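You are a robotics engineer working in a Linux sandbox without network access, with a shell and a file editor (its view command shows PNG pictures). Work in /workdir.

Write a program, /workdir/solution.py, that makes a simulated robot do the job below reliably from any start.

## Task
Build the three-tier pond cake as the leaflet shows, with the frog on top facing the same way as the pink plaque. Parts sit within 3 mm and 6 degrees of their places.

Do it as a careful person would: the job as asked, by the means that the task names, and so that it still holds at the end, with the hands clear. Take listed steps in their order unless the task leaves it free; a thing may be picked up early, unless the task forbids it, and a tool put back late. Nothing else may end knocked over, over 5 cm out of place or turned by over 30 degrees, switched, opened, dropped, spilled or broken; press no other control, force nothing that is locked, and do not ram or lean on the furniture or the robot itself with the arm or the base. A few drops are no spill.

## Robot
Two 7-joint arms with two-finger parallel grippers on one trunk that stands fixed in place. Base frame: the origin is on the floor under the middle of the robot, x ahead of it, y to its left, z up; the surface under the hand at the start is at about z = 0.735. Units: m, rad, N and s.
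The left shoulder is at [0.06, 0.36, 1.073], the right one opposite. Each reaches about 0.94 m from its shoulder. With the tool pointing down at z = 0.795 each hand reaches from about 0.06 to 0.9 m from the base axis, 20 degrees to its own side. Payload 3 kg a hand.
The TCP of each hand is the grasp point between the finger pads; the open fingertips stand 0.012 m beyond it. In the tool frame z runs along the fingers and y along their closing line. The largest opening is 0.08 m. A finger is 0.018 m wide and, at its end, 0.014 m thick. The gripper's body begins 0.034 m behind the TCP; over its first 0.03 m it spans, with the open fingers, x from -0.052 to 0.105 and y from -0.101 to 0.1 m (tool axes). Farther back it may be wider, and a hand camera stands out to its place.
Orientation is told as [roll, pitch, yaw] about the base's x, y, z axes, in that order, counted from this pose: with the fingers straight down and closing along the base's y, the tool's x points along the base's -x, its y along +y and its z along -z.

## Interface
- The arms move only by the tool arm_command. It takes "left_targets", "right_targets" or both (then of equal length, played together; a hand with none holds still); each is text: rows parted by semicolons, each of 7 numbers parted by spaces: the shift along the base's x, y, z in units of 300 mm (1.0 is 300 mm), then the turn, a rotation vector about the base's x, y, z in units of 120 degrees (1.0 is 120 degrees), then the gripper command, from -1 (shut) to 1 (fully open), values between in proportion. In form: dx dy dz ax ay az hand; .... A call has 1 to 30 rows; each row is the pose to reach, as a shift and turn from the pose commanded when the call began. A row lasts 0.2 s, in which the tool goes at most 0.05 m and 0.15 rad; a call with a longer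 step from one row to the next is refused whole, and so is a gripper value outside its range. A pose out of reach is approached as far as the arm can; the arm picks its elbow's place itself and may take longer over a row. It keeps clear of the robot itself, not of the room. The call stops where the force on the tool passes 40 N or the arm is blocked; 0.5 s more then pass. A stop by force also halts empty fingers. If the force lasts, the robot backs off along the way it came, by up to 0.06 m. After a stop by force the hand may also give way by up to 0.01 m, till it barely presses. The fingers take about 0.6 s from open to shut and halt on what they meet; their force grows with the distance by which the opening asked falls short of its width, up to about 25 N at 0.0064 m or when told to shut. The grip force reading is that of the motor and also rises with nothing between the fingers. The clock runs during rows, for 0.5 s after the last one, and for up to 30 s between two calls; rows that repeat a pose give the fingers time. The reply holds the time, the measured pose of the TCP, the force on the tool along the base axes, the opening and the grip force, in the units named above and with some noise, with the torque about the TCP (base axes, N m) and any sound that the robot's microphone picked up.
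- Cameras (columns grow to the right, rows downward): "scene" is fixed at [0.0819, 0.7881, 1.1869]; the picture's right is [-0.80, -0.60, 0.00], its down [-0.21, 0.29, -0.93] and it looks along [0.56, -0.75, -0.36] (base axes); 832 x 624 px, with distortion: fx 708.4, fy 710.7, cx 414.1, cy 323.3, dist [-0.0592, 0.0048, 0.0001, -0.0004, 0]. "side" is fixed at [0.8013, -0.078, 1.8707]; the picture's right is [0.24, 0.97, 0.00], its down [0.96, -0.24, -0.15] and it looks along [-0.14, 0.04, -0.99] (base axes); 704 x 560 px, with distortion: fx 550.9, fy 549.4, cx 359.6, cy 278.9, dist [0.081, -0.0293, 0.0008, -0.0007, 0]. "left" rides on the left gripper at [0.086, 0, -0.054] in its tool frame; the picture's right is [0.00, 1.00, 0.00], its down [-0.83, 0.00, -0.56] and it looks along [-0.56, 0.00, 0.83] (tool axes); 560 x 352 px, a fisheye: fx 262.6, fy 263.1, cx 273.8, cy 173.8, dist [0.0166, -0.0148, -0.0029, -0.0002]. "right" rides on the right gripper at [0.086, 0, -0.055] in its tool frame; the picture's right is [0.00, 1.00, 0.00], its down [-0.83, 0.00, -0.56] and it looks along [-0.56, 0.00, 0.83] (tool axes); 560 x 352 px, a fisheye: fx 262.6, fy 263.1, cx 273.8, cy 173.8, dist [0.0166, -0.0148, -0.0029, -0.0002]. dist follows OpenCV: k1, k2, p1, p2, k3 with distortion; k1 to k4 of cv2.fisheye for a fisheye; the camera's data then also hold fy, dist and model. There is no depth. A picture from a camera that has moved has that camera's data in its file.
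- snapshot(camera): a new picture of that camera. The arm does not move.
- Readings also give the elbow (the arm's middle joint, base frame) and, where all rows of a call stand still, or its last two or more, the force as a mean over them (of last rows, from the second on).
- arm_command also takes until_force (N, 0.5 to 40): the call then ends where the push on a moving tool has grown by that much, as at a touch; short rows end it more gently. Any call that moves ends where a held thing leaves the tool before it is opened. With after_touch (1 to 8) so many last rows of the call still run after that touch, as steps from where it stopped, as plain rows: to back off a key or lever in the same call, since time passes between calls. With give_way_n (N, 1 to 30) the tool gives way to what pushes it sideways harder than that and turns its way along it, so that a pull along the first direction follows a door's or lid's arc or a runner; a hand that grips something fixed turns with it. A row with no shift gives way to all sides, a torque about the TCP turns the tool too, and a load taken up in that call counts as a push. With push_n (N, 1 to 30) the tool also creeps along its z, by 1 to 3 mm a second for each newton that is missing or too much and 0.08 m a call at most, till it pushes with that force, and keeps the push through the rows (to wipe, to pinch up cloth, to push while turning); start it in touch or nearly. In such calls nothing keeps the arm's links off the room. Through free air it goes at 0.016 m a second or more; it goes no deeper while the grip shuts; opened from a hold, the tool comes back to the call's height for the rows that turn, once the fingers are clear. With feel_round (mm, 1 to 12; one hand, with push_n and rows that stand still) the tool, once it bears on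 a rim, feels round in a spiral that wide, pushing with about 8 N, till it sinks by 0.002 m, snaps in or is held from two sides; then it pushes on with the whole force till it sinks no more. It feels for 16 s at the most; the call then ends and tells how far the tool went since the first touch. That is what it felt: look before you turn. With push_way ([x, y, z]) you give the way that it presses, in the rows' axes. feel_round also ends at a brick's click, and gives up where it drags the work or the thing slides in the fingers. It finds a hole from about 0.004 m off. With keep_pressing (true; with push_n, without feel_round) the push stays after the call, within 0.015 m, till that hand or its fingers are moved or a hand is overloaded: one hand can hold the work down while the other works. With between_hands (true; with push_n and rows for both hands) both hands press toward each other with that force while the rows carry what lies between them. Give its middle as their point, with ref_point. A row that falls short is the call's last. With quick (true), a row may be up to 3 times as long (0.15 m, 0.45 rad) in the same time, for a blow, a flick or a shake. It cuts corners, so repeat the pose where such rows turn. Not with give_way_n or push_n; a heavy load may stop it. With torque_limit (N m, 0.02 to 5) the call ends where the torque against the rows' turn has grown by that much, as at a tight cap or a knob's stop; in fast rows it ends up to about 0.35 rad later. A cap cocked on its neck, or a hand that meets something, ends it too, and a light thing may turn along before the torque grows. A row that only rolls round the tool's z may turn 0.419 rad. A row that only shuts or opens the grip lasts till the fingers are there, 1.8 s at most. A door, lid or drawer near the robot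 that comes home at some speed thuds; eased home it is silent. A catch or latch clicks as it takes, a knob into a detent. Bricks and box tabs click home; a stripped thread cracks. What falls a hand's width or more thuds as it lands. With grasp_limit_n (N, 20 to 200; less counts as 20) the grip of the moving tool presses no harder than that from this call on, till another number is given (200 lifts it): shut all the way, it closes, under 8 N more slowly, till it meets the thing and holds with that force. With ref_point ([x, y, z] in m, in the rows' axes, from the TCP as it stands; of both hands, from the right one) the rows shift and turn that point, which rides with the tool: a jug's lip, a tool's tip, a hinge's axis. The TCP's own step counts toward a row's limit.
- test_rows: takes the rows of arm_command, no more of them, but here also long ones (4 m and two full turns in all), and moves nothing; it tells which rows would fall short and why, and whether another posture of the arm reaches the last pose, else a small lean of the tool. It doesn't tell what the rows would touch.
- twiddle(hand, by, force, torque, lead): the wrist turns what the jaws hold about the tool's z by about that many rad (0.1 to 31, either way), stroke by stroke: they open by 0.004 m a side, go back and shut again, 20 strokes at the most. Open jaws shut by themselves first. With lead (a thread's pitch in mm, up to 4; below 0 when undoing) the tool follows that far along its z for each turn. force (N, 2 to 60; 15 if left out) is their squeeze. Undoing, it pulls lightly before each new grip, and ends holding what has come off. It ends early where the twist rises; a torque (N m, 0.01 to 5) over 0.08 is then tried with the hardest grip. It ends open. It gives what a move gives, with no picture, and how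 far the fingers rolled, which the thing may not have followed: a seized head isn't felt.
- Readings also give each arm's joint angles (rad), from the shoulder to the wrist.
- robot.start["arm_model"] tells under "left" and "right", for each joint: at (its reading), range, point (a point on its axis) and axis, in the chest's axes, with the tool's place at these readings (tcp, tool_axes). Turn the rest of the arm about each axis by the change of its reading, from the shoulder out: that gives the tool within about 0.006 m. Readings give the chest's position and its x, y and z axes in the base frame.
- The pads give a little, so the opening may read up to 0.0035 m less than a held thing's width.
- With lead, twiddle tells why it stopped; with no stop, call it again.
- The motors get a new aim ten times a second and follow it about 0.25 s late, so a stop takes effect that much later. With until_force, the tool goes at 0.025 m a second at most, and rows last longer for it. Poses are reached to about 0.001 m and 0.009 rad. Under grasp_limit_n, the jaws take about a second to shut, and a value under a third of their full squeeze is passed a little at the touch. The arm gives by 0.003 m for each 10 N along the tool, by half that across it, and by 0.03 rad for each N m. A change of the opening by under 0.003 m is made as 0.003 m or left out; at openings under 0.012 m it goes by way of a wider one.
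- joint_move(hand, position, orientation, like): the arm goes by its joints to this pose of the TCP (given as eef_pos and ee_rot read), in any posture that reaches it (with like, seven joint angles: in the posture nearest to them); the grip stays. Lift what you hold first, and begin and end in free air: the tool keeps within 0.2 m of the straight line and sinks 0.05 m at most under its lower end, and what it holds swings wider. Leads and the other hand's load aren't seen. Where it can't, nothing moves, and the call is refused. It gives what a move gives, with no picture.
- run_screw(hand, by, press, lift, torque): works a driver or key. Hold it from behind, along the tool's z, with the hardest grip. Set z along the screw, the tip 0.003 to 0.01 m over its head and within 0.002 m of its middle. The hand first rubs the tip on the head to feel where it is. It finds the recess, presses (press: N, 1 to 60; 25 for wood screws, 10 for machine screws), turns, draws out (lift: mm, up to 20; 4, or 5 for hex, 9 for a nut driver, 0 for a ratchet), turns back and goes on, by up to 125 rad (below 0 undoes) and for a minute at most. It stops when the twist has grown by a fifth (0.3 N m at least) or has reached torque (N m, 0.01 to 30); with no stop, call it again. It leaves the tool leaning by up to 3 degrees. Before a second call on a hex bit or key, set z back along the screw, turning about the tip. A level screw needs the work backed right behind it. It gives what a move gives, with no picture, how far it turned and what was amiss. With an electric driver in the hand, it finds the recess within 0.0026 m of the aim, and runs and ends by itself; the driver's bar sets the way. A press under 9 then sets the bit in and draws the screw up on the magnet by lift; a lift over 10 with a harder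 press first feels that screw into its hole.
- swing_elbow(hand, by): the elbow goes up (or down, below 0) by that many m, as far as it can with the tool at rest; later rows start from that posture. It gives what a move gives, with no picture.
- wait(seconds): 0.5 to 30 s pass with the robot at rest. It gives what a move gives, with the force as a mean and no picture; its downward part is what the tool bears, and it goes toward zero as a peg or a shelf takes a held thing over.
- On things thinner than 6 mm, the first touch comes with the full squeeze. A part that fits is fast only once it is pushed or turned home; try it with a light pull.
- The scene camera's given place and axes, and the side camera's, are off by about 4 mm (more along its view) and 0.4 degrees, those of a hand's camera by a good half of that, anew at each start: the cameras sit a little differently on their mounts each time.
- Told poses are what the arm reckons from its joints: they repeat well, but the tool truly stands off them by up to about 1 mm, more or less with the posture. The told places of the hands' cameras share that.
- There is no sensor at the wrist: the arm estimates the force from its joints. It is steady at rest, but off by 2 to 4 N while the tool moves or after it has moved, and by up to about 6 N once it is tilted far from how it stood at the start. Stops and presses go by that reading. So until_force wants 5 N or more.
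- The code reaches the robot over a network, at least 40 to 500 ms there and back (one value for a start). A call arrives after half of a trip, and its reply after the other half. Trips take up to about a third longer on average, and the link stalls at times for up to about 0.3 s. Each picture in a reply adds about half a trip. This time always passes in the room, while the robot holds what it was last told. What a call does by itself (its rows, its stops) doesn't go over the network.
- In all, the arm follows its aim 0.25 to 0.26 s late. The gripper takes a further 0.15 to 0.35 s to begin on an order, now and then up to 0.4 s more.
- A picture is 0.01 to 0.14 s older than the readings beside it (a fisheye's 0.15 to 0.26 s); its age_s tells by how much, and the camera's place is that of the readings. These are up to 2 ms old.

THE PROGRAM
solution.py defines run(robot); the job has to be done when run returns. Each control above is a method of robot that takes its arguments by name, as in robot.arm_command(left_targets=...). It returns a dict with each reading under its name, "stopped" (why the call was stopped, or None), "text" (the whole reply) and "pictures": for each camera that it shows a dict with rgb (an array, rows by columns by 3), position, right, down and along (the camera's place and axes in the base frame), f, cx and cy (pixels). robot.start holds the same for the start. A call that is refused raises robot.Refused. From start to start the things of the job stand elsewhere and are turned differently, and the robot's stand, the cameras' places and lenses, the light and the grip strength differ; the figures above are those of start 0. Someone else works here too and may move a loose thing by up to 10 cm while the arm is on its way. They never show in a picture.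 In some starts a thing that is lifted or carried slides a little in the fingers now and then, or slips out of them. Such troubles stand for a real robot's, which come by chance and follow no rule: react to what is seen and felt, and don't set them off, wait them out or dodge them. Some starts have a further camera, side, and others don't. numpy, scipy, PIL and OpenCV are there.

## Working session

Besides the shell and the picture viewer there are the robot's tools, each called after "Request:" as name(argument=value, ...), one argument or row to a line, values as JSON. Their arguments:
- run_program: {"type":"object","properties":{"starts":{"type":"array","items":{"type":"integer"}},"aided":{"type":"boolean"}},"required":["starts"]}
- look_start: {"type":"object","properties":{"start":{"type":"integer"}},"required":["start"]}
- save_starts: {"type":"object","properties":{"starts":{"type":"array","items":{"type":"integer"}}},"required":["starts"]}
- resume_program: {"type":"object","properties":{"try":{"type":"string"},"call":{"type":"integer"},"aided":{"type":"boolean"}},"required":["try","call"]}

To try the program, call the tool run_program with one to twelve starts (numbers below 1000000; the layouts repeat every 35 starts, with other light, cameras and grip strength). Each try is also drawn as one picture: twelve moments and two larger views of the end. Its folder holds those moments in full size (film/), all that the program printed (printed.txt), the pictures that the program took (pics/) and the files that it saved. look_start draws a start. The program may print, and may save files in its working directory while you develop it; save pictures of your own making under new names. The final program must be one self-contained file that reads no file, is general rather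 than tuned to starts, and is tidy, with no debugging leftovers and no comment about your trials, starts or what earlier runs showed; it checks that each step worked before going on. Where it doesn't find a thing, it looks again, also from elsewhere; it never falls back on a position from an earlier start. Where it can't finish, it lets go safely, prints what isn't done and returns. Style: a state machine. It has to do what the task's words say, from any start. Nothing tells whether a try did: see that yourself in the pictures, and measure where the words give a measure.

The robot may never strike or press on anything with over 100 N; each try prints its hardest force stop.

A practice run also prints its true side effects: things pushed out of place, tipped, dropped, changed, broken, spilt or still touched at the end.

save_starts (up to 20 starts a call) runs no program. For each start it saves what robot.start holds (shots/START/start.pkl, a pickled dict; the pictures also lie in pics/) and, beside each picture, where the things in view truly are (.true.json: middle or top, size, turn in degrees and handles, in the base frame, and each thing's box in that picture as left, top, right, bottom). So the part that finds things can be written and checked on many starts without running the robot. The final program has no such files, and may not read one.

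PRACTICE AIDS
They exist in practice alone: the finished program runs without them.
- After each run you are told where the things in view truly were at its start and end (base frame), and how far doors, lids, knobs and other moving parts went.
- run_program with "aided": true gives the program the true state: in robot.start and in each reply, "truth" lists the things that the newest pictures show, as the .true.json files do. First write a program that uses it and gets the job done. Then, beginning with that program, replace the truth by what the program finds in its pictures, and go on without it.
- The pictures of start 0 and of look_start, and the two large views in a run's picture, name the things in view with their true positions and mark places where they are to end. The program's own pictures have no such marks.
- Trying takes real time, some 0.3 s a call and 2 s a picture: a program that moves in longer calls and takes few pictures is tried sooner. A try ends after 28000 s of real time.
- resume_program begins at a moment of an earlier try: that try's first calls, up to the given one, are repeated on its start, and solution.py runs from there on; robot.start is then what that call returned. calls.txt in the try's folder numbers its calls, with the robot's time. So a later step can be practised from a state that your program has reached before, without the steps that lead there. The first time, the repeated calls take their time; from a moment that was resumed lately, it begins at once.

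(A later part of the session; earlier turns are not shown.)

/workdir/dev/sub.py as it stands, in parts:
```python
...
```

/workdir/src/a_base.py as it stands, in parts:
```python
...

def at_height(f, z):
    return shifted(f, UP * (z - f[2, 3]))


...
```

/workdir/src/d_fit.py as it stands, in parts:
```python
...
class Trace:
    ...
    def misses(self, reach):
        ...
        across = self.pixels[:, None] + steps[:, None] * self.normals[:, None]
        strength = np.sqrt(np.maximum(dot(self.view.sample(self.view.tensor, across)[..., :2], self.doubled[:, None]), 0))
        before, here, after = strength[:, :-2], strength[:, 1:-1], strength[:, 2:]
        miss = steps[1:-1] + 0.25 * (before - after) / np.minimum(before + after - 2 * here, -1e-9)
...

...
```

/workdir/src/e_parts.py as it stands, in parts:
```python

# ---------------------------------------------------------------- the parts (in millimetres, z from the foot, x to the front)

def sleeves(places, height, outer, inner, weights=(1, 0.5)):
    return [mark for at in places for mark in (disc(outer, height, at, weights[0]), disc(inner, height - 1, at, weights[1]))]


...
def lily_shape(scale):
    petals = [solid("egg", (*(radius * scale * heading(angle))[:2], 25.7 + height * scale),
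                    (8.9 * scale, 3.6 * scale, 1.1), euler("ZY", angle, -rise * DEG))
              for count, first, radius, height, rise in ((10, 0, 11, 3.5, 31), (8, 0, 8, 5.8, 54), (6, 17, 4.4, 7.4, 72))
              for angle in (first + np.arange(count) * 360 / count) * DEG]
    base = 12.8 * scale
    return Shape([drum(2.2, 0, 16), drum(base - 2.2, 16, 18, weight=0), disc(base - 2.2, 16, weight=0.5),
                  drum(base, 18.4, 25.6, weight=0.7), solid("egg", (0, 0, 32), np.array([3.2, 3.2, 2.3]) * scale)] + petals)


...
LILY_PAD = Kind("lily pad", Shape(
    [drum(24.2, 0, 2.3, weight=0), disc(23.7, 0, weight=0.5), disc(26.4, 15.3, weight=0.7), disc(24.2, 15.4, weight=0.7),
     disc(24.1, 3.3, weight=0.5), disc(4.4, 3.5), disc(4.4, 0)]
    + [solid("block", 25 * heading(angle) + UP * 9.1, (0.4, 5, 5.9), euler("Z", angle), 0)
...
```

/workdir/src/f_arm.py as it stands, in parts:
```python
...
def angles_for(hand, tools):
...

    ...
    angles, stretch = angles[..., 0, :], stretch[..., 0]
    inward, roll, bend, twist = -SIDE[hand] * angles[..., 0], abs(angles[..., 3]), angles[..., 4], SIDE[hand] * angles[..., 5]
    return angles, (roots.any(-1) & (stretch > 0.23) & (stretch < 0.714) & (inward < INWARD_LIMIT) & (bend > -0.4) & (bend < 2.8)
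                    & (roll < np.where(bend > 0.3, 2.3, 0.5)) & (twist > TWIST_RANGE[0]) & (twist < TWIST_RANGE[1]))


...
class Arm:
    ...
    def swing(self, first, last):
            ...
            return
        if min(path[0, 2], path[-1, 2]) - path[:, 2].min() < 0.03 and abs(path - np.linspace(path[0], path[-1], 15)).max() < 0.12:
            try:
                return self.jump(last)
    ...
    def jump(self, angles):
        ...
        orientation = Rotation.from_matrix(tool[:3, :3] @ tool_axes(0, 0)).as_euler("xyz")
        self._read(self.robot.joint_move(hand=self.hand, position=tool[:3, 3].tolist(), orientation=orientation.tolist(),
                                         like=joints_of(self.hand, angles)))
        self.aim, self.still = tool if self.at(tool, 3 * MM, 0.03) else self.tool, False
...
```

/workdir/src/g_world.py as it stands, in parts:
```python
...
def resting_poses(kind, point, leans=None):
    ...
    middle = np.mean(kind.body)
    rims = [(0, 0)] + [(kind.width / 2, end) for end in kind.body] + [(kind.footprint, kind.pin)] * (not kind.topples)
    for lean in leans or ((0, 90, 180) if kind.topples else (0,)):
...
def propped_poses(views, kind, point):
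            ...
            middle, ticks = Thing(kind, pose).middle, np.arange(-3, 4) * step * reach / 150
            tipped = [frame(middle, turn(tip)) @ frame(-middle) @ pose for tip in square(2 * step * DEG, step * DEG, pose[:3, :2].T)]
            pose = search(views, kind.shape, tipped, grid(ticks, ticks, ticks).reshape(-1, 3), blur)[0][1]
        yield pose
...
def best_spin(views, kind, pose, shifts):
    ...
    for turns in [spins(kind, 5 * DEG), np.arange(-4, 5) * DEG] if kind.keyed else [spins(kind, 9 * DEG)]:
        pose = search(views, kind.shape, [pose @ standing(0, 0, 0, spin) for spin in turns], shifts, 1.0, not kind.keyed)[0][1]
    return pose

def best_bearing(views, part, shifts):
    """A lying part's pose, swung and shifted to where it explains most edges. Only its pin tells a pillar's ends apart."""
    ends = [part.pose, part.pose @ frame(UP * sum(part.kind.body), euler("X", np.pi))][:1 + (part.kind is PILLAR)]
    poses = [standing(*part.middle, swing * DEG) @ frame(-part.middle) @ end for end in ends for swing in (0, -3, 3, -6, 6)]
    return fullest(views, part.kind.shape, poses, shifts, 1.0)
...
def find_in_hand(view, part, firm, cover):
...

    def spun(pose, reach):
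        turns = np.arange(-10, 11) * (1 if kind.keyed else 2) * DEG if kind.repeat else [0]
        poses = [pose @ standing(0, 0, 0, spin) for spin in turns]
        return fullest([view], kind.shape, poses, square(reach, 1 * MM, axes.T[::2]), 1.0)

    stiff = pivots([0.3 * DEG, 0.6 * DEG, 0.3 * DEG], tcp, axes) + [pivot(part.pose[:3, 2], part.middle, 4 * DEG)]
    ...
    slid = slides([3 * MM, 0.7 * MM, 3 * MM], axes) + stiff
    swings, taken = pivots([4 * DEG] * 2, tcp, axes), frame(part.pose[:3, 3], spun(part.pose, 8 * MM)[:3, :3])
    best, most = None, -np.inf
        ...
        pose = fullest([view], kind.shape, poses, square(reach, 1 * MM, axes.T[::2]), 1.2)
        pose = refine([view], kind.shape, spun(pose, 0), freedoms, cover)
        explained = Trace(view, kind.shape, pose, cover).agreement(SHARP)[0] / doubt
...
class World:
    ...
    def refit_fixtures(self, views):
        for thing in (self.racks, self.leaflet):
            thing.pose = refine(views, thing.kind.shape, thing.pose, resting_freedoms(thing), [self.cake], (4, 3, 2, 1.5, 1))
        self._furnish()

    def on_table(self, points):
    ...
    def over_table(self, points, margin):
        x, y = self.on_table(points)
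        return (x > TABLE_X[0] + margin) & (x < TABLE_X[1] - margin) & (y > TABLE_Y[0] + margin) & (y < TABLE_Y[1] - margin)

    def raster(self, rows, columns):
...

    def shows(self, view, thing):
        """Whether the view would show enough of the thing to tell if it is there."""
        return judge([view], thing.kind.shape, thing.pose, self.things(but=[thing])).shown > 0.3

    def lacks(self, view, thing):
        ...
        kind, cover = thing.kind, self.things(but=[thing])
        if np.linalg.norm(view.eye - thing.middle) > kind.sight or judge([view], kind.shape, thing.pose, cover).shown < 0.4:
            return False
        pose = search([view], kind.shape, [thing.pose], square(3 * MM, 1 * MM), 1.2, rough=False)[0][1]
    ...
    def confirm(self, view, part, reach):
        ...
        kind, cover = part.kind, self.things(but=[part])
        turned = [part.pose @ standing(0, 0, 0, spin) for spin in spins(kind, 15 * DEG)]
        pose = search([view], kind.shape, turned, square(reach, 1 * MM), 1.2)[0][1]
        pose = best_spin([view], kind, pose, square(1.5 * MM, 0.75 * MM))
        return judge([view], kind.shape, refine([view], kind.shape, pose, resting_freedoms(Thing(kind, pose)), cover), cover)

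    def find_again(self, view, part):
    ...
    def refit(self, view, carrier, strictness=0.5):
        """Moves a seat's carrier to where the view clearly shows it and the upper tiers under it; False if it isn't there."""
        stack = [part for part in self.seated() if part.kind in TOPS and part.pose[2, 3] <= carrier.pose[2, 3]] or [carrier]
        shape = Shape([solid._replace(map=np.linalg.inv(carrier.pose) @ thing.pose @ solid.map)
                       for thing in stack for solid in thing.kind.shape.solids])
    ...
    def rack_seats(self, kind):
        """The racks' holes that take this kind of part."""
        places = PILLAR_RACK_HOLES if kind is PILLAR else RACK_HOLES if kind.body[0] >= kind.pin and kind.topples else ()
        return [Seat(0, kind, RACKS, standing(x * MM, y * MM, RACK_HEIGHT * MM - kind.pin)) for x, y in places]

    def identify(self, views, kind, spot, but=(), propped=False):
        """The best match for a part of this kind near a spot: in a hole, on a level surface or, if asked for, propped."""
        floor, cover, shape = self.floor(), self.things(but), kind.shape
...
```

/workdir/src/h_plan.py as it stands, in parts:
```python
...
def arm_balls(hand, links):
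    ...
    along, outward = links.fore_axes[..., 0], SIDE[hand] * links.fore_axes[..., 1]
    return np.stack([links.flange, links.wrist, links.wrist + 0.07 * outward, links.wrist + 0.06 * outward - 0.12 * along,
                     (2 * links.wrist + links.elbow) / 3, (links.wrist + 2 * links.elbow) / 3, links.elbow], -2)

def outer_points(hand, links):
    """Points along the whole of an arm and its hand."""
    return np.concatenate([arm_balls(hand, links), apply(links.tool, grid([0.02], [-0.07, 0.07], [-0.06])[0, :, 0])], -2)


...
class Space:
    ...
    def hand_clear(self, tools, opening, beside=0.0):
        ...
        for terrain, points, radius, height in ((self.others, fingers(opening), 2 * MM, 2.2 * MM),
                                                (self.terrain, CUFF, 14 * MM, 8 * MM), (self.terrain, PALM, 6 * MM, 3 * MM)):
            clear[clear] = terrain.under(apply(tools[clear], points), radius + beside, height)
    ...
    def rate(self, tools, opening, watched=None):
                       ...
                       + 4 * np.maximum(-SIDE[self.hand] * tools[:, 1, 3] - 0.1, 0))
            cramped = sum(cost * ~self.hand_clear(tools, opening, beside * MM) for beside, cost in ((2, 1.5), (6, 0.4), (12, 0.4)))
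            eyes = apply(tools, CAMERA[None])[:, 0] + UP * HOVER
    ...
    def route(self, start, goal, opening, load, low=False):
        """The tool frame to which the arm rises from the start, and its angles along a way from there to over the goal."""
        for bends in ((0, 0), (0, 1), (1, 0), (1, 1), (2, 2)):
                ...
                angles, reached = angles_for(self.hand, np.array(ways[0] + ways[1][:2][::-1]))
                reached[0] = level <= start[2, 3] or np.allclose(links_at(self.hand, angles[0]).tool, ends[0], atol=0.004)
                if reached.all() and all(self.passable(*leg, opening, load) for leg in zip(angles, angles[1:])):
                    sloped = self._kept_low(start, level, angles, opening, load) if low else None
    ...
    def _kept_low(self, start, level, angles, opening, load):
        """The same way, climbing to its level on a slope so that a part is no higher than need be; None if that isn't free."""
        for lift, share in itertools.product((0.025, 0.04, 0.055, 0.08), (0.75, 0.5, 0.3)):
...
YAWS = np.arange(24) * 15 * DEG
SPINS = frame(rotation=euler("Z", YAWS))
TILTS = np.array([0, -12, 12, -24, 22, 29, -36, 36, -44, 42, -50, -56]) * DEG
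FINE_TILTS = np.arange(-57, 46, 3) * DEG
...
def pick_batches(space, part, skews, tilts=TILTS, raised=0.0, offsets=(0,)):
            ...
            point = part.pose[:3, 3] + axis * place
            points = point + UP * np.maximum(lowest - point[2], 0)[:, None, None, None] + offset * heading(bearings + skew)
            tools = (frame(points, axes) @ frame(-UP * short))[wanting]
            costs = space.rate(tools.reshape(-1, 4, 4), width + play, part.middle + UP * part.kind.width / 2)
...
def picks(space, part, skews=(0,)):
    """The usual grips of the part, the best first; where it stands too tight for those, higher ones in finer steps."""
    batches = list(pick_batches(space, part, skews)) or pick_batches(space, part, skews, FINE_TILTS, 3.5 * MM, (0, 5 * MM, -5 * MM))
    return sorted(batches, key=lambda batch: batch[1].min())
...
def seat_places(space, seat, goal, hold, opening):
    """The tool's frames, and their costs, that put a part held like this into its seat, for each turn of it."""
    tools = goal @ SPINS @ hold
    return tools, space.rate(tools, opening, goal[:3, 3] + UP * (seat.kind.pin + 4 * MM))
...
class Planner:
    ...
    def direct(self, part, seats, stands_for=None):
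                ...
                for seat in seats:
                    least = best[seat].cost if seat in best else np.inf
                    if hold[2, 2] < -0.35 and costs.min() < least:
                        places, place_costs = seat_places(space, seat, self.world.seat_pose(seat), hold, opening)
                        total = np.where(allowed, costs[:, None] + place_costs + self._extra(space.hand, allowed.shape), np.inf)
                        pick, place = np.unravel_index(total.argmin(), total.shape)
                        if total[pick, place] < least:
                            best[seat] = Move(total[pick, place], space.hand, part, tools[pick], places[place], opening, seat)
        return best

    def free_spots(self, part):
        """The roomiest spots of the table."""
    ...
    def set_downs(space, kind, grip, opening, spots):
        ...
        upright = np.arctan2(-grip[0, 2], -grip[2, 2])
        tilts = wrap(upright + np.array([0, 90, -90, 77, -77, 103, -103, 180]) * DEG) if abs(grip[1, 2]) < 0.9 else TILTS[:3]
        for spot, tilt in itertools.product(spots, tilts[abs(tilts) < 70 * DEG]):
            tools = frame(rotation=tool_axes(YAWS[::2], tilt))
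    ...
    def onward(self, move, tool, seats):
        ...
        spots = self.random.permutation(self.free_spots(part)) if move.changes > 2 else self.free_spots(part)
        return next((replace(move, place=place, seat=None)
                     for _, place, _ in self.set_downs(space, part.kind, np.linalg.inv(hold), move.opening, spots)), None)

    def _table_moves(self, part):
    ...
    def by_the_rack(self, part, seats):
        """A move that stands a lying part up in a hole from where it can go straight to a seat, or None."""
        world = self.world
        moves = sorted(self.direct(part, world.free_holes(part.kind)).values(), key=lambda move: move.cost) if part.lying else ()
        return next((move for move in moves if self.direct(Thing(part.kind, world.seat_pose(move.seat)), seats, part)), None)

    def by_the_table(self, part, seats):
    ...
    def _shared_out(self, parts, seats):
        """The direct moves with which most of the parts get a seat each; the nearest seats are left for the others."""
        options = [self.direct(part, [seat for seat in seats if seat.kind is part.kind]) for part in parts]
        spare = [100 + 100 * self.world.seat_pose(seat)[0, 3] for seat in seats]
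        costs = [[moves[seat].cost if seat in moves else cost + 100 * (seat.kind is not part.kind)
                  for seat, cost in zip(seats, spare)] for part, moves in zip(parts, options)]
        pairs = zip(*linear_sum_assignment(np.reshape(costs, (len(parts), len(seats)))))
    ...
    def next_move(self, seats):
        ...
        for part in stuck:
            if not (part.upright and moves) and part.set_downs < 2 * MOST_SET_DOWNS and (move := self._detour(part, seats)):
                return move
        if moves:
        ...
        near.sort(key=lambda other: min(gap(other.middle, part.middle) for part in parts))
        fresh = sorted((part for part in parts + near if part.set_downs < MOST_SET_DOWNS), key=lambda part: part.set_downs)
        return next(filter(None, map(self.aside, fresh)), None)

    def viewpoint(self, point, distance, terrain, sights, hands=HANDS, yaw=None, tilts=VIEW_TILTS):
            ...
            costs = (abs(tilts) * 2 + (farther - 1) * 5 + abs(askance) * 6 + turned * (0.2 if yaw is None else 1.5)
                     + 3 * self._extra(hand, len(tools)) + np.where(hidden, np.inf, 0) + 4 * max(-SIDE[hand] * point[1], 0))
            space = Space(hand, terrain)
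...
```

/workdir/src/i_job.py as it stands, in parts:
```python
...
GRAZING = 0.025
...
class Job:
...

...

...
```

```bash
cd /workdir && export OPENBLAS_NUM_THREADS=1 && PYTHONPATH=dev python - <<'E'
from sub import *
def br(f,old,at,indent):
    "break the line containing `old` just before `at` (which is part of old)"
    assert at in old
    i=old.rindex(at); sub(f,old,old[:i].rstrip()+'\n'+' '*indent+old[i:])
sub(D,'''        strength = np.sqrt(np.maximum(dot(self.view.sample(self.view.tensor, across)[..., :2], self.doubled[:, None]), 0))
''','''        tensor = self.view.sample(self.view.tensor, across)[..., :2]
        strength = np.sqrt(np.maximum(dot(tensor, self.doubled[:, None]), 0))
''')
sub(E,'''the parts (in millimetres, z from the foot, x to the front)

''','''the parts

# Shapes and places are given in millimetres, with z from the foot and x to the front.

''')
br(E,'for at in places for mark in (disc(outer','for mark in',12)
sub(E,'''    petals = [solid(''','''    rings = (10, 0, 11, 3.5, 31), (8, 0, 8, 5.8, 54), (6, 17, 4.4, 7.4, 72)
    petals = [solid(''')
sub(E,'rise in ((10, 0, 11, 3.5, 31), (8, 0, 8, 5.8, 54), (6, 17, 4.4, 7.4, 72))','rise in rings')
sub(E,'''    base = 12.8 * scale
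''','''    base, heart = 12.8 * scale, solid("egg", (0, 0, 32), np.array([3.2, 3.2, 2.3]) * scale)
''')
sub(E,'weight=0.7), solid("egg", (0, 0, 32), np.array([3.2, 3.2, 2.3]) * scale)] + petals','weight=0.7), heart] + petals')
sub(E,'''disc(26.4, 15.3, weight=0.7), disc(24.2, 15.4, weight=0.7),
     disc(24.1''','''disc(26.4, 15.3, weight=0.7),
     disc(24.2, 15.4, weight=0.7), disc(24.1''')
sub(F,'''    inward, roll, bend, twist = -SIDE[hand] * angles[..., 0], abs(angles[..., 3]), angles[..., 4], SIDE[hand] * angles[..., 5]
    return angles, (roots.any(-1) & (stretch > 0.23) & (stretch < 0.714) & (inward < INWARD_LIMIT) & (bend > -0.4) & (bend < 2.8)
                    & (roll < np.where(bend > 0.3, 2.3, 0.5)) & (twist > TWIST_RANGE[0]) & (twist < TWIST_RANGE[1]))
''','''    bearing, _, _, roll, bend, twist = np.moveaxis(angles, -1, 0)
    arm_fits = (stretch > 0.23) & (stretch < 0.714) & (-SIDE[hand] * bearing < INWARD_LIMIT)
    wrist_fits = ((bend > -0.4) & (bend < 2.8) & (abs(roll) < np.where(bend > 0.3, 2.3, 0.5))
                  & (SIDE[hand] * twist > TWIST_RANGE[0]) & (SIDE[hand] * twist < TWIST_RANGE[1]))
    return angles, roots.any(-1) & arm_fits & wrist_fits
''')
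sub(F,'''        if min(path[0, 2], path[-1, 2]) - path[:, 2].min() < 0.03 and abs(path - np.linspace(path[0], path[-1], 15)).max() < 0.12:
''','''        sag, bulge = path[[0, -1], 2].min() - path[:, 2].min(), abs(path - np.linspace(path[0], path[-1], 15)).max()
        if sag < 0.03 and bulge < 0.12:
''')
sub(F,'''position=tool[:3, 3].tolist(), orientation=orientation.tolist(),
                                         like=''','''position=tool[:3, 3].tolist(),
                                         orientation=orientation.tolist(), like=''')
sub(G,'''            tipped = [frame(middle, turn(tip)) @ frame(-middle) @ pose for tip in square(2 * step * DEG, step * DEG, pose[:3, :2].T)]
''','''            tips = square(2 * step * DEG, step * DEG, pose[:3, :2].T)
            tipped = [frame(middle, turn(tip)) @ frame(-middle) @ pose for tip in tips]
''')
sub(G,'''        pose = search(views, kind.shape, [pose @ standing(0, 0, 0, spin) for spin in turns], shifts, 1.0, not kind.keyed)[0][1]
''','''        pose = search(views, kind.shape, spun(pose, turns), shifts, 1.0, not kind.keyed)[0][1]
''')
sub(A,'''def at_height(''','''def spun(f, angles):
    """The frame turned about its own z by each of the angles."""
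    return f @ frame(rotation=euler("Z", angles))


def at_height(''')
sub(G,'''    def spun(pose, reach):
        turns = np.arange(-10, 11) * (1 if kind.keyed else 2) * DEG if kind.repeat else [0]
        poses = [pose @ standing(0, 0, 0, spin) for spin in turns]
        return fullest([view], kind.shape, poses, square(reach, 1 * MM, axes.T[::2]), 1.0)
''','''    def twisted(pose, reach):
        turns = np.arange(-10, 11) * (1 if kind.keyed else 2) * DEG if kind.repeat else [0.0]
        return fullest([view], kind.shape, spun(pose, turns), square(reach, 1 * MM, axes.T[::2]), 1.0)
''')
sub(G,'spun(part.pose, 8 * MM)','twisted(part.pose, 8 * MM)')
sub(G,'spun(pose, 0)','twisted(pose, 0)')
sub(G,'''        turned = [part.pose @ standing(0, 0, 0, spin) for spin in spins(kind, 15 * DEG)]
        pose = search([view], kind.shape, turned, square''','''        pose = search([view], kind.shape, spun(part.pose, spins(kind, 15 * DEG)), square''')
sub(H,'''SPINS = frame(rotation=euler("Z", YAWS))
''','')
sub(H,'goal @ SPINS @ hold','spun(goal, YAWS) @ hold')
sub(G,"A lying part's pose, swung and shifted to where it explains most edges. Only its pin tells a pillar's ends apart.","A lying part's pose, swung and shifted to where it fits best. Only its pin tells a pillar's ends apart.")
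br(G,'@ end for end in ends for swing in','for end in',13)
sub(G,'''            thing.pose = refine(views, thing.kind.shape, thing.pose, resting_freedoms(thing), [self.cake], (4, 3, 2, 1.5, 1))
''','''            thing.pose = refine(views, thing.kind.shape, thing.pose, resting_freedoms(thing), [self.cake],
                                reaches=(4, 3, 2, 1.5, 1))
''')
sub(G,'''        return (x > TABLE_X[0] + margin) & (x < TABLE_X[1] - margin) & (y > TABLE_Y[0] + margin) & (y < TABLE_Y[1] - margin)
''','''        return np.min([x - TABLE_X[0], TABLE_X[1] - x, y - TABLE_Y[0], TABLE_Y[1] - y], 0) > margin
''')
sub(G,'''        if np.linalg.norm(view.eye - thing.middle) > kind.sight or judge([view], kind.shape, thing.pose, cover).shown < 0.4:
''','''        if np.linalg.norm(view.eye - thing.middle) > kind.sight or not self.shows(view, thing, 0.4):
''')
sub(G,'def shows(self, view, thing):','def shows(self, view, thing, share=0.3):')
sub(G,'self.things(but=[thing])).shown > 0.3','self.things(but=[thing])).shown > share')
sub(G,'''        return judge([view], kind.shape, refine([view], kind.shape, pose, resting_freedoms(Thing(kind, pose)), cover), cover)
''','''        pose = refine([view], kind.shape, pose, resting_freedoms(Thing(kind, pose)), cover)
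        return judge([view], kind.shape, pose, cover)
''')
sub(G,"Moves a seat's carrier to where the view clearly shows it and the upper tiers under it; False if it isn't there.","Moves a carrier to where the view clearly shows it and the upper tiers under it; False if it isn't there.")
sub(G,'''        stack = [part for part in self.seated() if part.kind in TOPS and part.pose[2, 3] <= carrier.pose[2, 3]] or [carrier]
''','''        tiers = [part for part in self.seated() if part.kind in TOPS]
        stack = [tier for tier in tiers if tier.pose[2, 3] <= carrier.pose[2, 3]] or [carrier]
''')
sub(G,'''        places = PILLAR_RACK_HOLES if kind is PILLAR else RACK_HOLES if kind.body[0] >= kind.pin and kind.topples else ()
''','''        has_pin = kind.topples and kind.body[0] >= kind.pin
        places = PILLAR_RACK_HOLES if kind is PILLAR else RACK_HOLES if has_pin else ()
''')
sub(G,"The best match for a part of this kind near a spot: in a hole, on a level surface or, if asked for, propped.","The best match for a part near a spot: in a hole, on a level surface or, if asked for, propped.")
sub(H,'''links.wrist + 0.07 * outward, links.wrist + 0.06 * outward - 0.12 * along,
                     (2 * links.wrist + links.elbow) / 3, (links.wrist + 2 * links.elbow) / 3, links.elbow], -2)''','''wrist + 0.07 * outward, wrist + 0.06 * outward - 0.12 * along,
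                     (2 * wrist + elbow) / 3, (wrist + 2 * elbow) / 3, elbow], -2)''')
sub(H,'''    return np.stack([links.flange, links.wrist, ''','''    wrist, elbow = links.wrist, links.elbow
    return np.stack([links.flange, wrist, ''')
sub(H,'''    return np.concatenate([arm_balls(hand, links), apply(links.tool, grid([0.02], [-0.07, 0.07], [-0.06])[0, :, 0])], -2)
''','''    palm = apply(links.tool, np.array([(0.02, -0.07, -0.06), (0.02, 0.07, -0.06)]))
    return np.concatenate([arm_balls(hand, links), palm], -2)
''')
br(H,'(self.terrain, CUFF, 14 * MM, 8 * MM), (self.terrain, PALM','(self.terrain, PALM',48)
br(H,'beside * MM) for beside, cost in ((2','for beside',26)
sub(H,"The tool frame to which the arm rises from the start, and its angles along a way from there to over the goal.","The tool frame to which the arm first rises, and its angles along a way from there to over the goal.")
sub(H,'''                reached[0] = level <= start[2, 3] or np.allclose(links_at(self.hand, angles[0]).tool, ends[0], atol=0.004)
''','''                reached[0] = level <= start[2, 3] or abs(links_at(self.hand, angles[0]).tool - ends[0]).max() < 0.004
''')
sub(H,"The same way, climbing to its level on a slope so that a part is no higher than need be; None if that isn't free.","The same way, climbing on a slope so that a part is no higher than need be; None if that isn't free.")
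sub(H,'''            points = point + UP * np.maximum(lowest - point[2], 0)[:, None, None, None] + offset * heading(bearings + skew)
''','''            lifts = np.maximum(lowest - point[2], 0)[:, None, None, None]
            points = point + UP * lifts + offset * heading(bearings + skew)
''')
sub(H,'''list(pick_batches(space, part, skews)) or pick_batches(space, part, skews, FINE_TILTS, 3.5 * MM, (0, 5 * MM, -5 * MM))''','''(list(pick_batches(space, part, skews))
               or pick_batches(space, part, skews, FINE_TILTS, 3.5 * MM, (0, 5 * MM, -5 * MM)))''')
sub(H,'''                    least = best[seat].cost if seat in best else np.inf
                    if hold[2, 2] < -0.35 and costs.min() < least:
                        places, place_costs = seat_places(space, seat, self.world.seat_pose(seat), hold, opening)
                        total = np.where(allowed, costs[:, None] + place_costs + self._extra(space.hand, allowed.shape), np.inf)
                        pick, place = np.unravel_index(total.argmin(), total.shape)
                        if total[pick, place] < least:
                            best[seat] = Move(total[pick, place], space.hand, part, tools[pick], places[place], opening, seat)
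''','''                    least = best[seat].cost if seat in best else np.inf
                    if hold[2, 2] >= -0.35 or costs.min() >= least:
                        continue
                    places, place_costs = seat_places(space, seat, self.world.seat_pose(seat), hold, opening)
                    total = costs[:, None] + place_costs + self._extra(space.hand, allowed.shape)
                    total[~allowed] = np.inf
                    pick, place = np.unravel_index(total.argmin(), total.shape)
                    if total.min() < least:
                        best[seat] = Move(total.min(), space.hand, part, tools[pick], places[place], opening, seat)
''')
sub(H,'''        tilts = wrap(upright + np.array([0, 90, -90, 77, -77, 103, -103, 180]) * DEG) if abs(grip[1, 2]) < 0.9 else TILTS[:3]
''','''        leans = np.array([0, 90, -90, 77, -77, 103, -103, 180]) * DEG
        tilts = wrap(upright + leans) if abs(grip[1, 2]) < 0.9 else TILTS[:3]
''')
sub(H,'''        return next((replace(move, place=place, seat=None)
                     for _, place, _ in self.set_downs(space, part.kind, np.linalg.inv(hold), move.opening, spots)), None)
''','''        ways = self.set_downs(space, part.kind, np.linalg.inv(hold), move.opening, spots)
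        return next((replace(move, place=place, seat=None) for _, place, _ in ways), None)
''')
sub(H,'''        world = self.world
        moves = sorted(self.direct(part, world.free_holes(part.kind)).values(), key=lambda move: move.cost) if part.lying else ()
        return next((move for move in moves if self.direct(Thing(part.kind, world.seat_pose(move.seat)), seats, part)), None)
''','''        moves = self.direct(part, self.world.free_holes(part.kind)).values() if part.lying else ()
        return next((move for move in sorted(moves, key=lambda move: move.cost)
                     if self.direct(Thing(part.kind, self.world.seat_pose(move.seat)), seats, stands_for=part)), None)
''')
sub(H,'''            if not (part.upright and moves) and part.set_downs < 2 * MOST_SET_DOWNS and (move := self._detour(part, seats)):
''','''            can_wait = part.upright and moves
            if not can_wait and part.set_downs < 2 * MOST_SET_DOWNS and (move := self._detour(part, seats)):
''')
sub(H,'''        fresh = sorted((part for part in parts + near if part.set_downs < MOST_SET_DOWNS), key=lambda part: part.set_downs)
        return next(filter(None, map(self.aside, fresh)), None)''','''        fresh = [part for part in parts + near if part.set_downs < MOST_SET_DOWNS]
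        return next(filter(None, map(self.aside, sorted(fresh, key=lambda part: part.set_downs))), None)''')
br(H,'np.where(hidden, np.inf, 0) + 4 * max(-SIDE','+ 4 * max',21)
br(J,'(0, -2), (4, 0), (-2.5, 2.5)','(-2.5, 2.5)',9)
sub(J,'''TIER_PECKS = ((0, 0, 0), *((*at, spin) for at in PECKS[1:4] + PECKS[5:7] for spin in (0, -2.5, 2.5)), (0, 0, -5), (0, 0, 5))''','''TIER_PECKS = ((0, 0, 0), *((*at, spin) for at in PECKS[1:4] + PECKS[5:7] for spin in (0, -2.5, 2.5)),
              (0, 0, -5), (0, 0, 5))''')
sub(J,'''        self.grip = self.firm = None     # a held part's pose in the tool's frame, and the direction in which that is sure
        self.clues = []                  # where''','''        self.grip = None         # a held part's pose in the tool's frame
        self.firm = None         # the direction in which that pose is sure
        self.clues = []          # where''')
br(J,'racks.pose[:3, 3] + (0.19, 0.03, 0), np.arange(-20','np.arange(-20',45)
sub(J,"Looks at the cake from three sides with each hand, which tells how it stands and how the camera sits on the hand.","Looks at the cake from three sides with each hand, which tells how it stands and how the camera sits.")
sub(J,'''            views = [view for yaw in (60, -30, -130)
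                     for view in self.look_at(cake.pose[:3, 3] + UP * 0.075, 0.175, hands=[hand], yaw=SIDE[hand] * yaw * DEG)]
''','''            views = [view for yaw in SIDE[hand] * np.array([60, -30, -130]) * DEG
                     for view in self.look_at(cake.pose[:3, 3] + UP * 0.075, 0.175, hands=[hand], yaw=yaw)]
''')
sub(J,"Looks for the parts that are missing: first where they were last, then ever more closely all over the table.","Looks for the missing parts: first where they were last, then ever more closely all over the table.")
sub(J,"The part that leans on something at a spot, or None. It takes views from several sides to tell how it leans.","The part that leans on something at a spot, or None. Only views from several sides tell how it leans.")
sub(J,'''views += self.look_at(spot + UP * 0.025, 0.13 if kind.topples else 0.2, yaw=yaw_of(self.arm.tool) + np.pi / 2)''','''views += self._look_closely(kind, spot, yaw_of(self.arm.tool) + np.pi / 2)''')
sub(J,'''in self.look_at(spot + UP * 0.025, 0.13 if kind.topples else 0.2, yaw=yaw):''','''in self._look_closely(kind, spot, yaw):''')
sub(J,'''    def _examine(self''','''    def _look_closely(self, kind, spot, yaw):
        return self.look_at(spot + UP * 0.025, 0.13 if kind.topples else 0.2, yaw=yaw)

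    def _examine(self''')
sub(J,"Takes the part over its place: higher than all that sits on the cake, with the camera looking down on the seat.","Takes the part over its place: higher than all that sits on the cake, and with the camera over the seat.")
sub(J,'''            if not Space(move.hand, world.terrain(but=[part])).hand_clear(self.over_seat(-part.kind.pin / 2)[None], move.opening)[0]:
''','''            space = Space(move.hand, world.terrain(but=[part]))
            if not space.hand_clear(self.over_seat(-part.kind.pin / 2)[None], move.opening)[0]:
''')
sub(J,'''        views, tilts = [], [tilt_of(self.arm.tool)] if any(not part.kind.topples for part in self.carried) else VIEW_TILTS
''','''        keep_level = any(not part.kind.topples for part in self.carried)
        views, tilts = [], [tilt_of(self.arm.tool)] if keep_level else VIEW_TILTS
''')
br(J,'but=world.seated(), hands=[self.arm.hand], yaw=yaw','hands=[self.arm.hand]',34)
sub(J,"Finds another end for the move: once more the same seat, else a hole of the racks, the table or what lies below.","Finds another end for the move: the same seat once more, else a rack's hole, the table or what lies below.")
sub(J,'''        empty = [f"{seat.kind.name} (step {seat.step})" for seat in self.world.seats if not seat.part] if self.world else ["all"]
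        print("Not done: " + ", ".join(empty) + "." if empty else "The pond cake is built.")''','''        if not self.world:
            print("Not done: all steps of the leaflet.")
        elif empty := [f"{seat.kind.name} (step {seat.step})" for seat in self.world.seats if not seat.part]:
            print(f"Not done: {', '.join(empty)}.")
        else:
            print("The pond cake is built.")''')
E
awk 'length>120{print FILENAME":"FNR": "$0}' src/*.py; cat dev/t_plan.py | head -30; cat dev/t_reg.py | head -40
```

```text
from layouts import *
cv2.setNumThreads(1)
class FakeArm:
    def __init__(s,h): s.hand=h; s.tool=PARKED[h]
    at=Arm.at
def tilt(t): return np.degrees(np.arcsin(-t[2,0]))
def scatter(W,kind,rng,lying):
    ter=W.terrain()
    while True:
        p=W.racks.pose[:3,3]+[rng.uniform(-0.2,0.12),rng.uniform(-0.22,0.3),0]
        if ter.top(p,0.035)<TABLE_Z+0.001 and np.hypot(*p[:2])<0.92:
            ways=list(resting_poses(kind,p)); w=ways[int(lying)]
            W.parts.append(Thing(kind,w[rng.integers(len(w))])); return
def sim(s,flip,verbose=False):
    W=true_world(s,flip); rng=np.random.default_rng(s+100*flip)
    for k in (PINK_LILY,WHITE_LILY):
        if W.missing(k): scatter(W,k,rng,rng.random()<0.4)
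    arms={h:FakeArm(h) for h in HANDS}; notes=[]; t0=time.time(); tr=0; worst=0
    for n in range(40):
        open_=[x for x in W.seats if not x.part]
        if not open_: break
        seats=[x for x in open_ if x.step==open_[0].step]
        m=Planner(W,arms).rescue()
        if m: notes.append('RESCUE step %d'%seats[0].step)
        m=m or Planner(W,arms).next_move(seats)
        if not m:
            notes.append(f'NOPLAN step {seats[0].step} '+str([(np.round((p.middle-W.cake.pose[:3,3])[:2]*1000),round(p.pose[2,2]),np.round(p.pose[:2,2],1)) for k in {x.kind for x in seats} for p in W.loose(k)])+str([np.round(x.place[:2,3]*1000) for x in seats])); pickle.dump(([(t.kind.name,t.pose) for t in W.things()],[(x.part and W.parts.index(x.part)) for x in W.seats]),open(f'/tmp/stuck{s}.pkl','wb')); break
        part=m.part; grip=np.linalg.inv(m.pick)@part.pose; arm=arms[m.hand]; o=arms[OTHER[m.hand]]
        t1=time.time()
        try:
from common import *
import collections
res=collections.defaultdict(list)
for run in [r for r in sorted(os.listdir('/workdir/runs')) if r[:3] in sys.argv[2:]]:
    try: V,L=run_views(run)
    except Exception as e: print(run,e); continue
    calls=sorted(V)
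    for i,c in enumerate(calls):
        v=V[c]
        if not getattr(v,'part',None): continue
        k=v.part.kind
        if v.tag[0]=='grasp' and (k is PILLAR or v.part.lying):
            T=v.part
            for b in [x for x in calls if x<c][-12:]:
                u=V[b]
                if not hasattr(u,'things') or np.linalg.norm(u.eye-T.middle)>k.sight or u.tag[0] not in('approach','survey'): continue
                cover=[t for t in v.things if t is not T]
                W=World(*cover[:3]); W.parts=cover[3:]; W.open_seats()
                p=search([u],k.shape,[T.pose],square(3*MM,1*MM),1.2,rough=False)[0][1]
                j=judge([u],k.shape,p,cover,blur=1.2)
                if j.shown<0.6 or j.quality<0.7*k.least: continue
                spot=np.r_[T.middle[:2]+(0.004,-0.003),W.floor().top(T.middle)]
                m=W.identify([u],k,spot)
                ok=m.pose is not None and alike(Thing(k,m.pose),T,5*MM,10*DEG)
                res[k.name,'lying' if T.lying else 'up'].append((ok,m.quality,run,b))
        elif k is PILLAR and v.tag[0]=='verify':
            W=world_of(v); m=W.confirm(v,v.part,4*MM)
            res['verify',''].append((alike(Thing(k,m.pose),v.part,2.8*MM,4*DEG),m.quality,run,c))
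        elif k is PILLAR and v.tag[0]=='align':
            m=find_in_hand(v,v.part,v.tool[:3,:3]@v.state['firm'],[t for t in v.things if t is not v.part])
            res['hand',''].append((alike(Thing(k,m.pose),v.part,2.8*MM,4*DEG),m.quality,run,c))
    View.grain.cache_clear()
pickle.dump(dict(res),open(sys.argv[1],'wb'))
for k,v in sorted(res.items()):
    q=np.array([x[1] for x in v if x[0]]); print(k,len(q),'of',len(v),np.percentile(q,[2,10,50]).round(2) if len(q) else '')
```

```bash
cd /workdir/dev && export OPENBLAS_NUM_THREADS=1; sed -n 30,60p t_plan.py; (SRC=/tmp/src_ctx_d timeout 500 python t_plan.py 3 7 22 30 > /tmp/p1.txt 2>&1 &); timeout 500 python t_plan.py 3 7 22 30 > /tmp/p2.txt 2>&1; sleep 8; cut -c1-250 /tmp/p1.txt /tmp/p2.txt
```

```text
        try:
            if not o.at(PARKED[o.hand],0.01,0.1): Space(o.hand,W.terrain()).route(o.tool,PARKED[o.hand],0.05,np.zeros((0,3))); o.tool=PARKED[o.hand]
            _,a=Space(m.hand,W.terrain()).route(arm.tool,shifted(m.pick,UP*HOVER),m.opening,np.zeros((0,3)))
            lo,b=Space(m.hand,W.terrain(but=[part])).route(m.pick,shifted(m.place,UP*HOVER),m.opening,apply(grip,part.kind.shape.hull)); verbose and print('   lift',round((lo[2,3]-m.pick[2,3])*1000),np.round((links_at(m.hand,b).tool[:,:3,3]-m.pick[:3,3])*1000).tolist())
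            if len(a)>2 or len(b)>3: notes.append(f'via{len(a)}{len(b)}')
        except Trouble as e: notes.append(f'NOROUTE {part.kind.name}')
        tr+=time.time()-t1
        arm.tool=shifted(m.place,UP*HOVER)
        line=f'{part.kind.name} ax{part.pose[2,2]:.0f} {m.hand[0]} t{tilt(m.pick):.0f}/{tilt(m.place):.0f} c{m.cost:.1f}'+(' TABLE' if not m.seat else '' if m.seat.step else ' RACK')
        if verbose: print(line,np.round(part.middle*1000),np.round(m.place[:3,3]*1000))
        if not m.seat or m.cost>2.5 or not part.upright: notes.append(line)
        part.pose=m.place@grip
        if m.seat: m.seat.part=part
        else: part.pose=at_rest(part).pose; part.set_downs+=1
    print(s,flip,f'{n} moves {time.time()-t0:.0f}s (routes {tr:.0f})','; '.join(notes)[:int(os.environ.get('N',420))],flush=True)
def main():
    a=sys.argv[1:]
    for s in [int(x) for x in a[1:]]: sim(s,int(a[0]),len(a)==2)
def stuck(s):
    T,S=pickle.load(open(f'/tmp/stuck{s}.pkl','rb')); K={k.name:k for k in PARTS+(CAKE,RACKS,LEAFLET)}
    T=[Thing(K[n],p) for n,p in T]; W=World(*T[:3]); W.parts=T[3:]
    for x,i in zip(W.seats,S): x.part=None if i is None else W.parts[i]
    o=[x for x in W.seats if not x.part]; seats=[x for x in o if x.step==o[0].step]
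    return W,seats,[p for k in {x.kind for x in seats} for p in W.loose(k)]
def why(W,part,hands=HANDS):
    for h in hands:
        sp=Space(h,W.terrain(but=[part]),part); out={}
        def rate(tools,opening,watched=None):
            a,f=angles_for(h,tools); arm=sp._arm_clear(a)
            fi=sp.others.under(apply(tools,fingers(opening)),0.002,0.0012); cu=sp.terrain.under(apply(tools,CUFF),0.014,0.008); pa=sp.terrain.under(apply(tools,PALM),0.006,0.003)
            r,f2=angles_for(h,shifted(tools,UP*0.12)); f2&=abs(r-a).max(1)<0.9
7 3 20 moves 18s (routes 2) pillar ax1 l t-36/-36 c4.3; middle tier ax1 l t36/36 c2.6
22 3 22 moves 23s (routes 2) RESCUE step 2; white lily ax-0 r t-9/-9 c3.8 TABLE; white lily ax0 r t-24/-24 c1.7 TABLE; white lily ax0 r t-24/66 c1.0
30 3 4 moves 8s (routes 0) RESCUE step 2; white lily ax-0 l t-6/-0 c7.2 TABLE; NOPLAN step 2 [(array([194.,  -4.]), 1, array([0., 0.]))][array([ 30., -30.])]
7 3 20 moves 17s (routes 2) pillar ax1 l t-36/-36 c4.3; middle tier ax1 l t36/36 c2.6
22 3 22 moves 22s (routes 2) RESCUE step 2; white lily ax-0 r t-9/-9 c3.8 TABLE; white lily ax0 r t-24/-24 c1.7 TABLE; white lily ax0 r t-24/66 c1.0
30 3 4 moves 7s (routes 0) RESCUE step 2; white lily ax-0 l t-6/-0 c7.2 TABLE; NOPLAN step 2 [(array([194.,  -4.]), 1, array([0., 0.]))][array([ 30., -30.])]
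```

```bash
cd /workdir/dev && export OPENBLAS_NUM_THREADS=1; cat layouts.py | head -40; (N=200 timeout 560 python t_plan.py 0 $(seq 0 17) > /tmp/p1.txt 2>&1 &); N=200 timeout 560 python t_plan.py 0 $(seq 18 34) > /tmp/p2.txt 2>&1; sleep 20; cut -c1-220 /tmp/p1.txt /tmp/p2.txt
```

```text
from common import *
from cam import truth as load_truth
NAME={'cake pillar':PILLAR,'lily pad':LILY_PAD,'middle cake tier':MIDDLE_TIER,'pink sugar lily':PINK_LILY,'small cake tier':SMALL_TIER,'sugar frog':FROG,'white sugar lily':WHITE_LILY,'yellow sugar lily':YELLOW_LILY}
def true_thing(t,flip=False):
    kind=NAME[t['name']]; h=t['size'][2]
    R=euler('ZY',(t['yaw']+90+180*flip)*DEG,t['tilt']*DEG) if t['tilt']>5 else euler('Z',(t['yaw']-90)*DEG)
    return Thing(kind,frame(np.array(t['centre'])-R[:,2]*h/2,R))
def guessed_world(s,flip=False):
    T=load_truth(s); c=[t for t in T if 'large' in t['name']][0]
    cake=Thing(CAKE,standing(*c['centre'][:2],TABLE_Z,(c['yaw']-90)*DEG))
    r,l=pickle.load(open(f'/tmp/fix{s}.pkl','rb'))
    W=World(cake,Thing(RACKS,r),Thing(LEAFLET,l))
    W.parts=[true_thing(t,flip) for t in T if t['name'] in NAME]
    W.parts+=[Thing(BULRUSH,r@standing(0.064,y,0.006)) for y in(-0.096,-0.032,0.032)]
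    return W
def seen_world(s):
    """the first complete survey of this layout in the newest run that has one"""
    for d in sorted(glob.glob('/workdir/runs/*_start*'),reverse=True):
        if int(d.split('start')[1])%35!=s: continue
        for f in sorted(glob.glob(d+'/world_*.pkl'),key=lambda f:int(f.split('_')[-1][:-4])):
            T=[Thing(KINDS[n],p) for n,p in pickle.load(open(f,'rb'))[0]]
            if len(T)==23:
                W=World(*T[:3]); W.parts=T[3:]
                if '016_' in d:
                    P=[p for p in W.parts if p.kind is PILLAR]
                    if s==14: P[2].pose=standing(0.453,-0.071,TABLE_Z)
                    if s==16: P[3].pose=standing(0.519,0.163,TABLE_Z); W.parts[-1].pose=standing(0.609,-0.541,TABLE_Z)
                    if s==26: W.parts[2].pose=standing(*W.parts[2].pose[:2,3],TABLE_Z)
                return W
def true_world(s,flip=False): return seen_world(s) or guessed_world(s,flip)
0 0 20 moves 19s (routes 2) 
1 0 20 moves 18s (routes 2) 
2 0 21 moves 21s (routes 2) pink lily ax0 r t-0/-13 c1.1 TABLE; pink lily ax0 r t-36/54 c1.3
3 0 21 moves 21s (routes 2) RESCUE step 2; pink lily ax1 l t-36/-36 c4.2 TABLE
4 0 20 moves 17s (routes 2) 
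5 0 20 moves 20s (routes 2) pillar ax-0 l t-44/46 c1.7; via33
6 0 22 moves 22s (routes 2) white lily ax0 r t-0/-0 c1.0 TABLE; white lily ax-0 r t-36/-36 c3.0 TABLE; white lily ax0 r t-24/66 c0.8; white lily ax0 l t-36/54 c1.5; small tier ax1 l t-36/-36 c3.0
7 0 20 moves 16s (routes 2) pillar ax1 l t-36/-36 c4.3; middle tier ax1 l t36/36 c2.6
8 0 21 moves 18s (routes 2) white lily ax-0 r t-24/-11 c1.1 TABLE; white lily ax0 r t-24/66 c1.1
9 0 22 moves 14s (routes 2) RESCUE step 2; pink lily ax0 r t-12/-25 c7.9 TABLE; pink lily ax0 l t-36/-36 c3.4 TABLE; pink lily ax0 l t-24/66 c0.9
10 0 21 moves 18s (routes 2) pink lily ax-1 r t-50/27 c4.7 TABLE; pink lily ax0 r t-36/54 c1.3
11 0 20 moves 16s (routes 2) 
12 0 20 moves 18s (routes 2) white lily ax-0 r t-36/54 c1.5; white lily ax1 r t-0/-0 c2.5; via33
13 0 20 moves 16s (routes 2) 
14 0 22 moves 22s (routes 2) yellow lily ax0 r t22/9 c3.0 TABLE; pink lily ax-0 l t-36/54 c2.1; yellow lily ax0 l t22/-68 c1.5; white lily ax0 r t12/12 c3.0 TABLE; white lily ax0 r t-24/66 c0.8
15 0 21 moves 21s (routes 2) yellow lily ax0 r t-12/-12 c1.1 TABLE; yellow lily ax0 r t-36/54 c1.2; small tier ax1 l t29/29 c3.3
16 0 21 moves 17s (routes 2) white lily ax0 r t12/12 c2.6 TABLE; white lily ax0 l t-24/66 c1.1
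17 0 20 moves 14s (routes 2) small tier ax1 l t-50/-50 c4.5
18 0 21 moves 22s (routes 2) pillar ax-0 l t-24/-11 c2.3 TABLE; pillar ax0 r t-36/54 c1.3
19 0 20 moves 18s (routes 2) yellow lily ax1 r t-44/-44 c3.2
20 0 20 moves 18s (routes 2) 
21 0 20 moves 20s (routes 2) 
22 0 22 moves 22s (routes 2) RESCUE step 2; white lily ax-0 r t-9/-9 c3.8 TABLE; white lily ax0 r t-24/-24 c1.7 TABLE; white lily ax0 r t-24/66 c1.0
23 0 20 moves 16s (routes 2) 
24 0 20 moves 19s (routes 2) 
25 0 20 moves 19s (routes 2) 
26 0 23 moves 24s (routes 3) pillar ax-0 l t-12/-12 c1.2 TABLE; pillar ax0 l t-24/66 c1.9; white lily ax-1 r t-45/-45 c5.5 TABLE; white lily ax-1 r t29/-48 c2.2 TABLE; white lily ax0 r t-24/66 c0.9; white lily ax1 r t12/
27 0 22 moves 19s (routes 2) pillar ax-0 l t-44/46 c1.6; pink lily ax-1 r t-24/-24 c4.4 TABLE; pink lily ax-1 l t-50/27 c2.7 TABLE; pink lily ax0 r t22/-68 c2.3
28 0 21 moves 19s (routes 2) white lily ax0 r t-0/0 c2.0 TABLE; white lily ax0 r t-24/66 c0.9
29 0 22 moves 20s (routes 2) RESCUE step 2; white lily ax-0 l t-15/-15 c4.8 TABLE; white lily ax0 l t-0/-0 c1.1 TABLE; white lily ax0 l t-24/66 c0.8
30 0 4 moves 7s (routes 0) RESCUE step 2; white lily ax-0 l t-6/-0 c7.2 TABLE; NOPLAN step 2 [(array([194.,  -4.]), 1, array([0., 0.]))][array([ 30., -30.])]
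31 0 20 moves 14s (routes 2) 
32 0 20 moves 16s (routes 2) 
33 0 23 moves 21s (routes 3) RESCUE step 2; lily pad ax1 l t-24/-24 c2.2 TABLE; pillar ax-0 l t-0/0 c1.8 TABLE; pillar ax0 l t29/-61 c1.6; pillar ax1 l t-36/-36 c3.9; pink lily ax-0 r t-12/-12 c2.7 TABLE; pink lily ax0 l
34 0 20 moves 17s (routes 2) yellow lily ax1 r t-45/-45 c4.9; NOROUTE white lily
```

```bash
cd /workdir/dev && export OPENBLAS_NUM_THREADS=1; sed -n 60,80p t_plan.py; SRC=/tmp/src_ctx_c timeout 500 python t_plan.py 0 30 | head -8;  timeout 500 python t_plan.py 0 30; grep -h "approach pillar" ../runs/020_start30/trace.txt | cut -c1-170 | head -12
```

```text
            r,f2=angles_for(h,shifted(tools,UP*0.12)); f2&=abs(r-a).max(1)<0.9
            ch=np.select([~f,~fi,~pa,~cu,~arm,~f2],list('-FPCAU'),'o')
            out.setdefault(round(tilt(tools[0])),[]).append(''.join(ch)); return np.full(len(tools),np.inf)
        sp.rate=rate; list(picks(sp,part,SKEWS))
        out=[f'{t:4d} '+('' if part.lying else ' ').join(o) for t,o in out.items()]
        if any(set(o[5:])-set('- ') for o in out): print(h); print('\n'.join(out))
def picture(W,part):
    ter=W.terrain(); h=ter.spread[0]; im=cv2.applyColorMap(np.clip((h-TABLE_Z)*1800,0,255).astype(np.uint8),cv2.COLORMAP_JET)[...,::-1].copy()
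    c=((part.middle[:2]-MAP_CORNER)/CELL).astype(int); cv2.circle(im,(int(c[1]),int(c[0])),16,(255,255,255),1)
    return im[50:500,50:700][::-1,::-1]
if __name__=='__main__': main()
   lift 140 [[-0.0, -0.0, 140.0], [-114.0, 379.0, 140.0]]
pillar ax1 l t-36/-36 c7.0 TABLE [878.  18. 773.] [761. 397. 792.]
   lift 100 [[-0.0, -0.0, 100.0], [-144.0, 251.0, 100.0]]
white lily ax-0 l t-6/-0 c7.2 TABLE [ 644. -134.  746.] [493. 121. 751.]
   lift 140 [[-0.0, -0.0, 140.0], [-260.0, -378.0, 140.0]]
pillar ax1 l t29/29 c2.1 [914. 429. 773.] [654.  51. 836.]
   lift 140 [[-0.0, -0.0, 140.0], [137.0, -222.0, 140.0]]
pillar ax1 l t-12/-12 c0.2 [518. 214. 773.] [654.  -9. 836.]
   lift 100 [[-0.0, -0.0, 100.0], [-144.0, 251.0, 100.0]]
white lily ax-0 l t-6/-0 c7.2 TABLE [ 644. -134.  746.] [493. 121. 751.]
   lift 140 [[-0.0, -0.0, 140.0], [-200.0, -378.0, 140.0]]
pillar ax1 l t29/29 c2.1 [914. 429. 773.] [715.  52. 836.]
   lift 100 [[-0.0, -0.0, 100.0], [136.0, -223.0, 101.0]]
pillar ax1 l t-12/-12 c0.2 [518. 214. 773.] [654.  -9. 836.]
   lift 140 [[-0.0, -0.0, 140.0], [39.0, -330.0, 140.0]]
pillar ax1 l t-0/-0 c0.0 [675. 320. 773.] [715.  -9. 836.]
30 0 4 moves 7s (routes 0) RESCUE step 2; white lily ax-0 l t-6/-0 c7.2 TABLE; NOPLAN step 2 [(array([194.,  -4.]), 1, array([0., 0.]))][array([ 30., -30.])]
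[75 t137 cpu39] approach pillar left cost 7.1 [878.4, 17.6, 735.0] ax [0.0, 0.0, 1.0] yaw -0 tilt -36/-36 -> None
[115 t207 cpu46] approach pillar left cost 2.2 [914.3, 429.3, 735.0] ax [0.0, 0.0, 1.0] yaw 0 tilt 29/29 -> [30.0, 30.0]
[127 t227 cpu49] approach pillar left cost 2.3 [915.2, 429.6, 735.0] ax [0.0, 0.0, 1.0] yaw -0 tilt 29/29 -> [-30.0, 30.0]
[137 t244 cpu51] approach pillar left cost 2.3 [915.1, 429.6, 735.0] ax [0.0, 0.0, 1.0] yaw -0 tilt 29/29 -> [-30.0, 30.0]
[147 t261 cpu54] approach pillar left cost 2.3 [915.1, 429.3, 735.0] ax [0.0, 0.0, 1.0] yaw -0 tilt 29/29 -> [30.0, 30.0]
[158 t279 cpu56] approach pillar left cost 0.3 [517.7, 213.6, 735.0] ax [0.0, 0.0, 1.0] yaw -0 tilt -12/-12 -> [-30.0, -30.0]
[178 t310 cpu59] approach pillar left cost 2.2 [915.3, 429.6, 735.0] ax [0.0, 0.0, 1.0] yaw -0 tilt 29/29 -> [-30.0, 30.0]
[200 t344 cpu62] approach pillar left cost 0.2 [509.4, 125.4, 735.0] ax [0.0, 0.0, 1.0] yaw 0 tilt -12/-12 -> [30.0, -30.0]
[222 t374 cpu64] approach pillar left cost 0.0 [675.4, 320.5, 735.0] ax [0.0, 0.0, 1.0] yaw -0 tilt -0/-0 -> [30.0, 30.0]
```

```bash
cd /workdir/dev && export OPENBLAS_NUM_THREADS=1; cat > t_tmp.py <<'E'
from t_plan import *
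W=true_world(30); p=[p for p in W.parts if p.kind is PILLAR and abs(p.middle[0]-0.878)<0.01][0]
why(W,p); Image.fromarray(picture(W,p)).resize((1300,900)).save('/workdir/pics/tmp.png')
print(W.leaflet.pose[:3,3],yaw_of(W.leaflet.pose)/DEG,W.cake.pose[:3,3])
E
python t_tmp.py | cut -c1-170
```

```text
left
   0 ---------------------------------------------------------------------------------------------------------------------------------------------------------------------
 -57 ------------P-----------------------P-----------------------P-----------------------P-----------------------P-----------------------P-----------------------P--------
[ 0.86726682 -0.22767843  0.73499995] 0.02918588297399925 [0.68430309 0.02124521 0.73500134]
```

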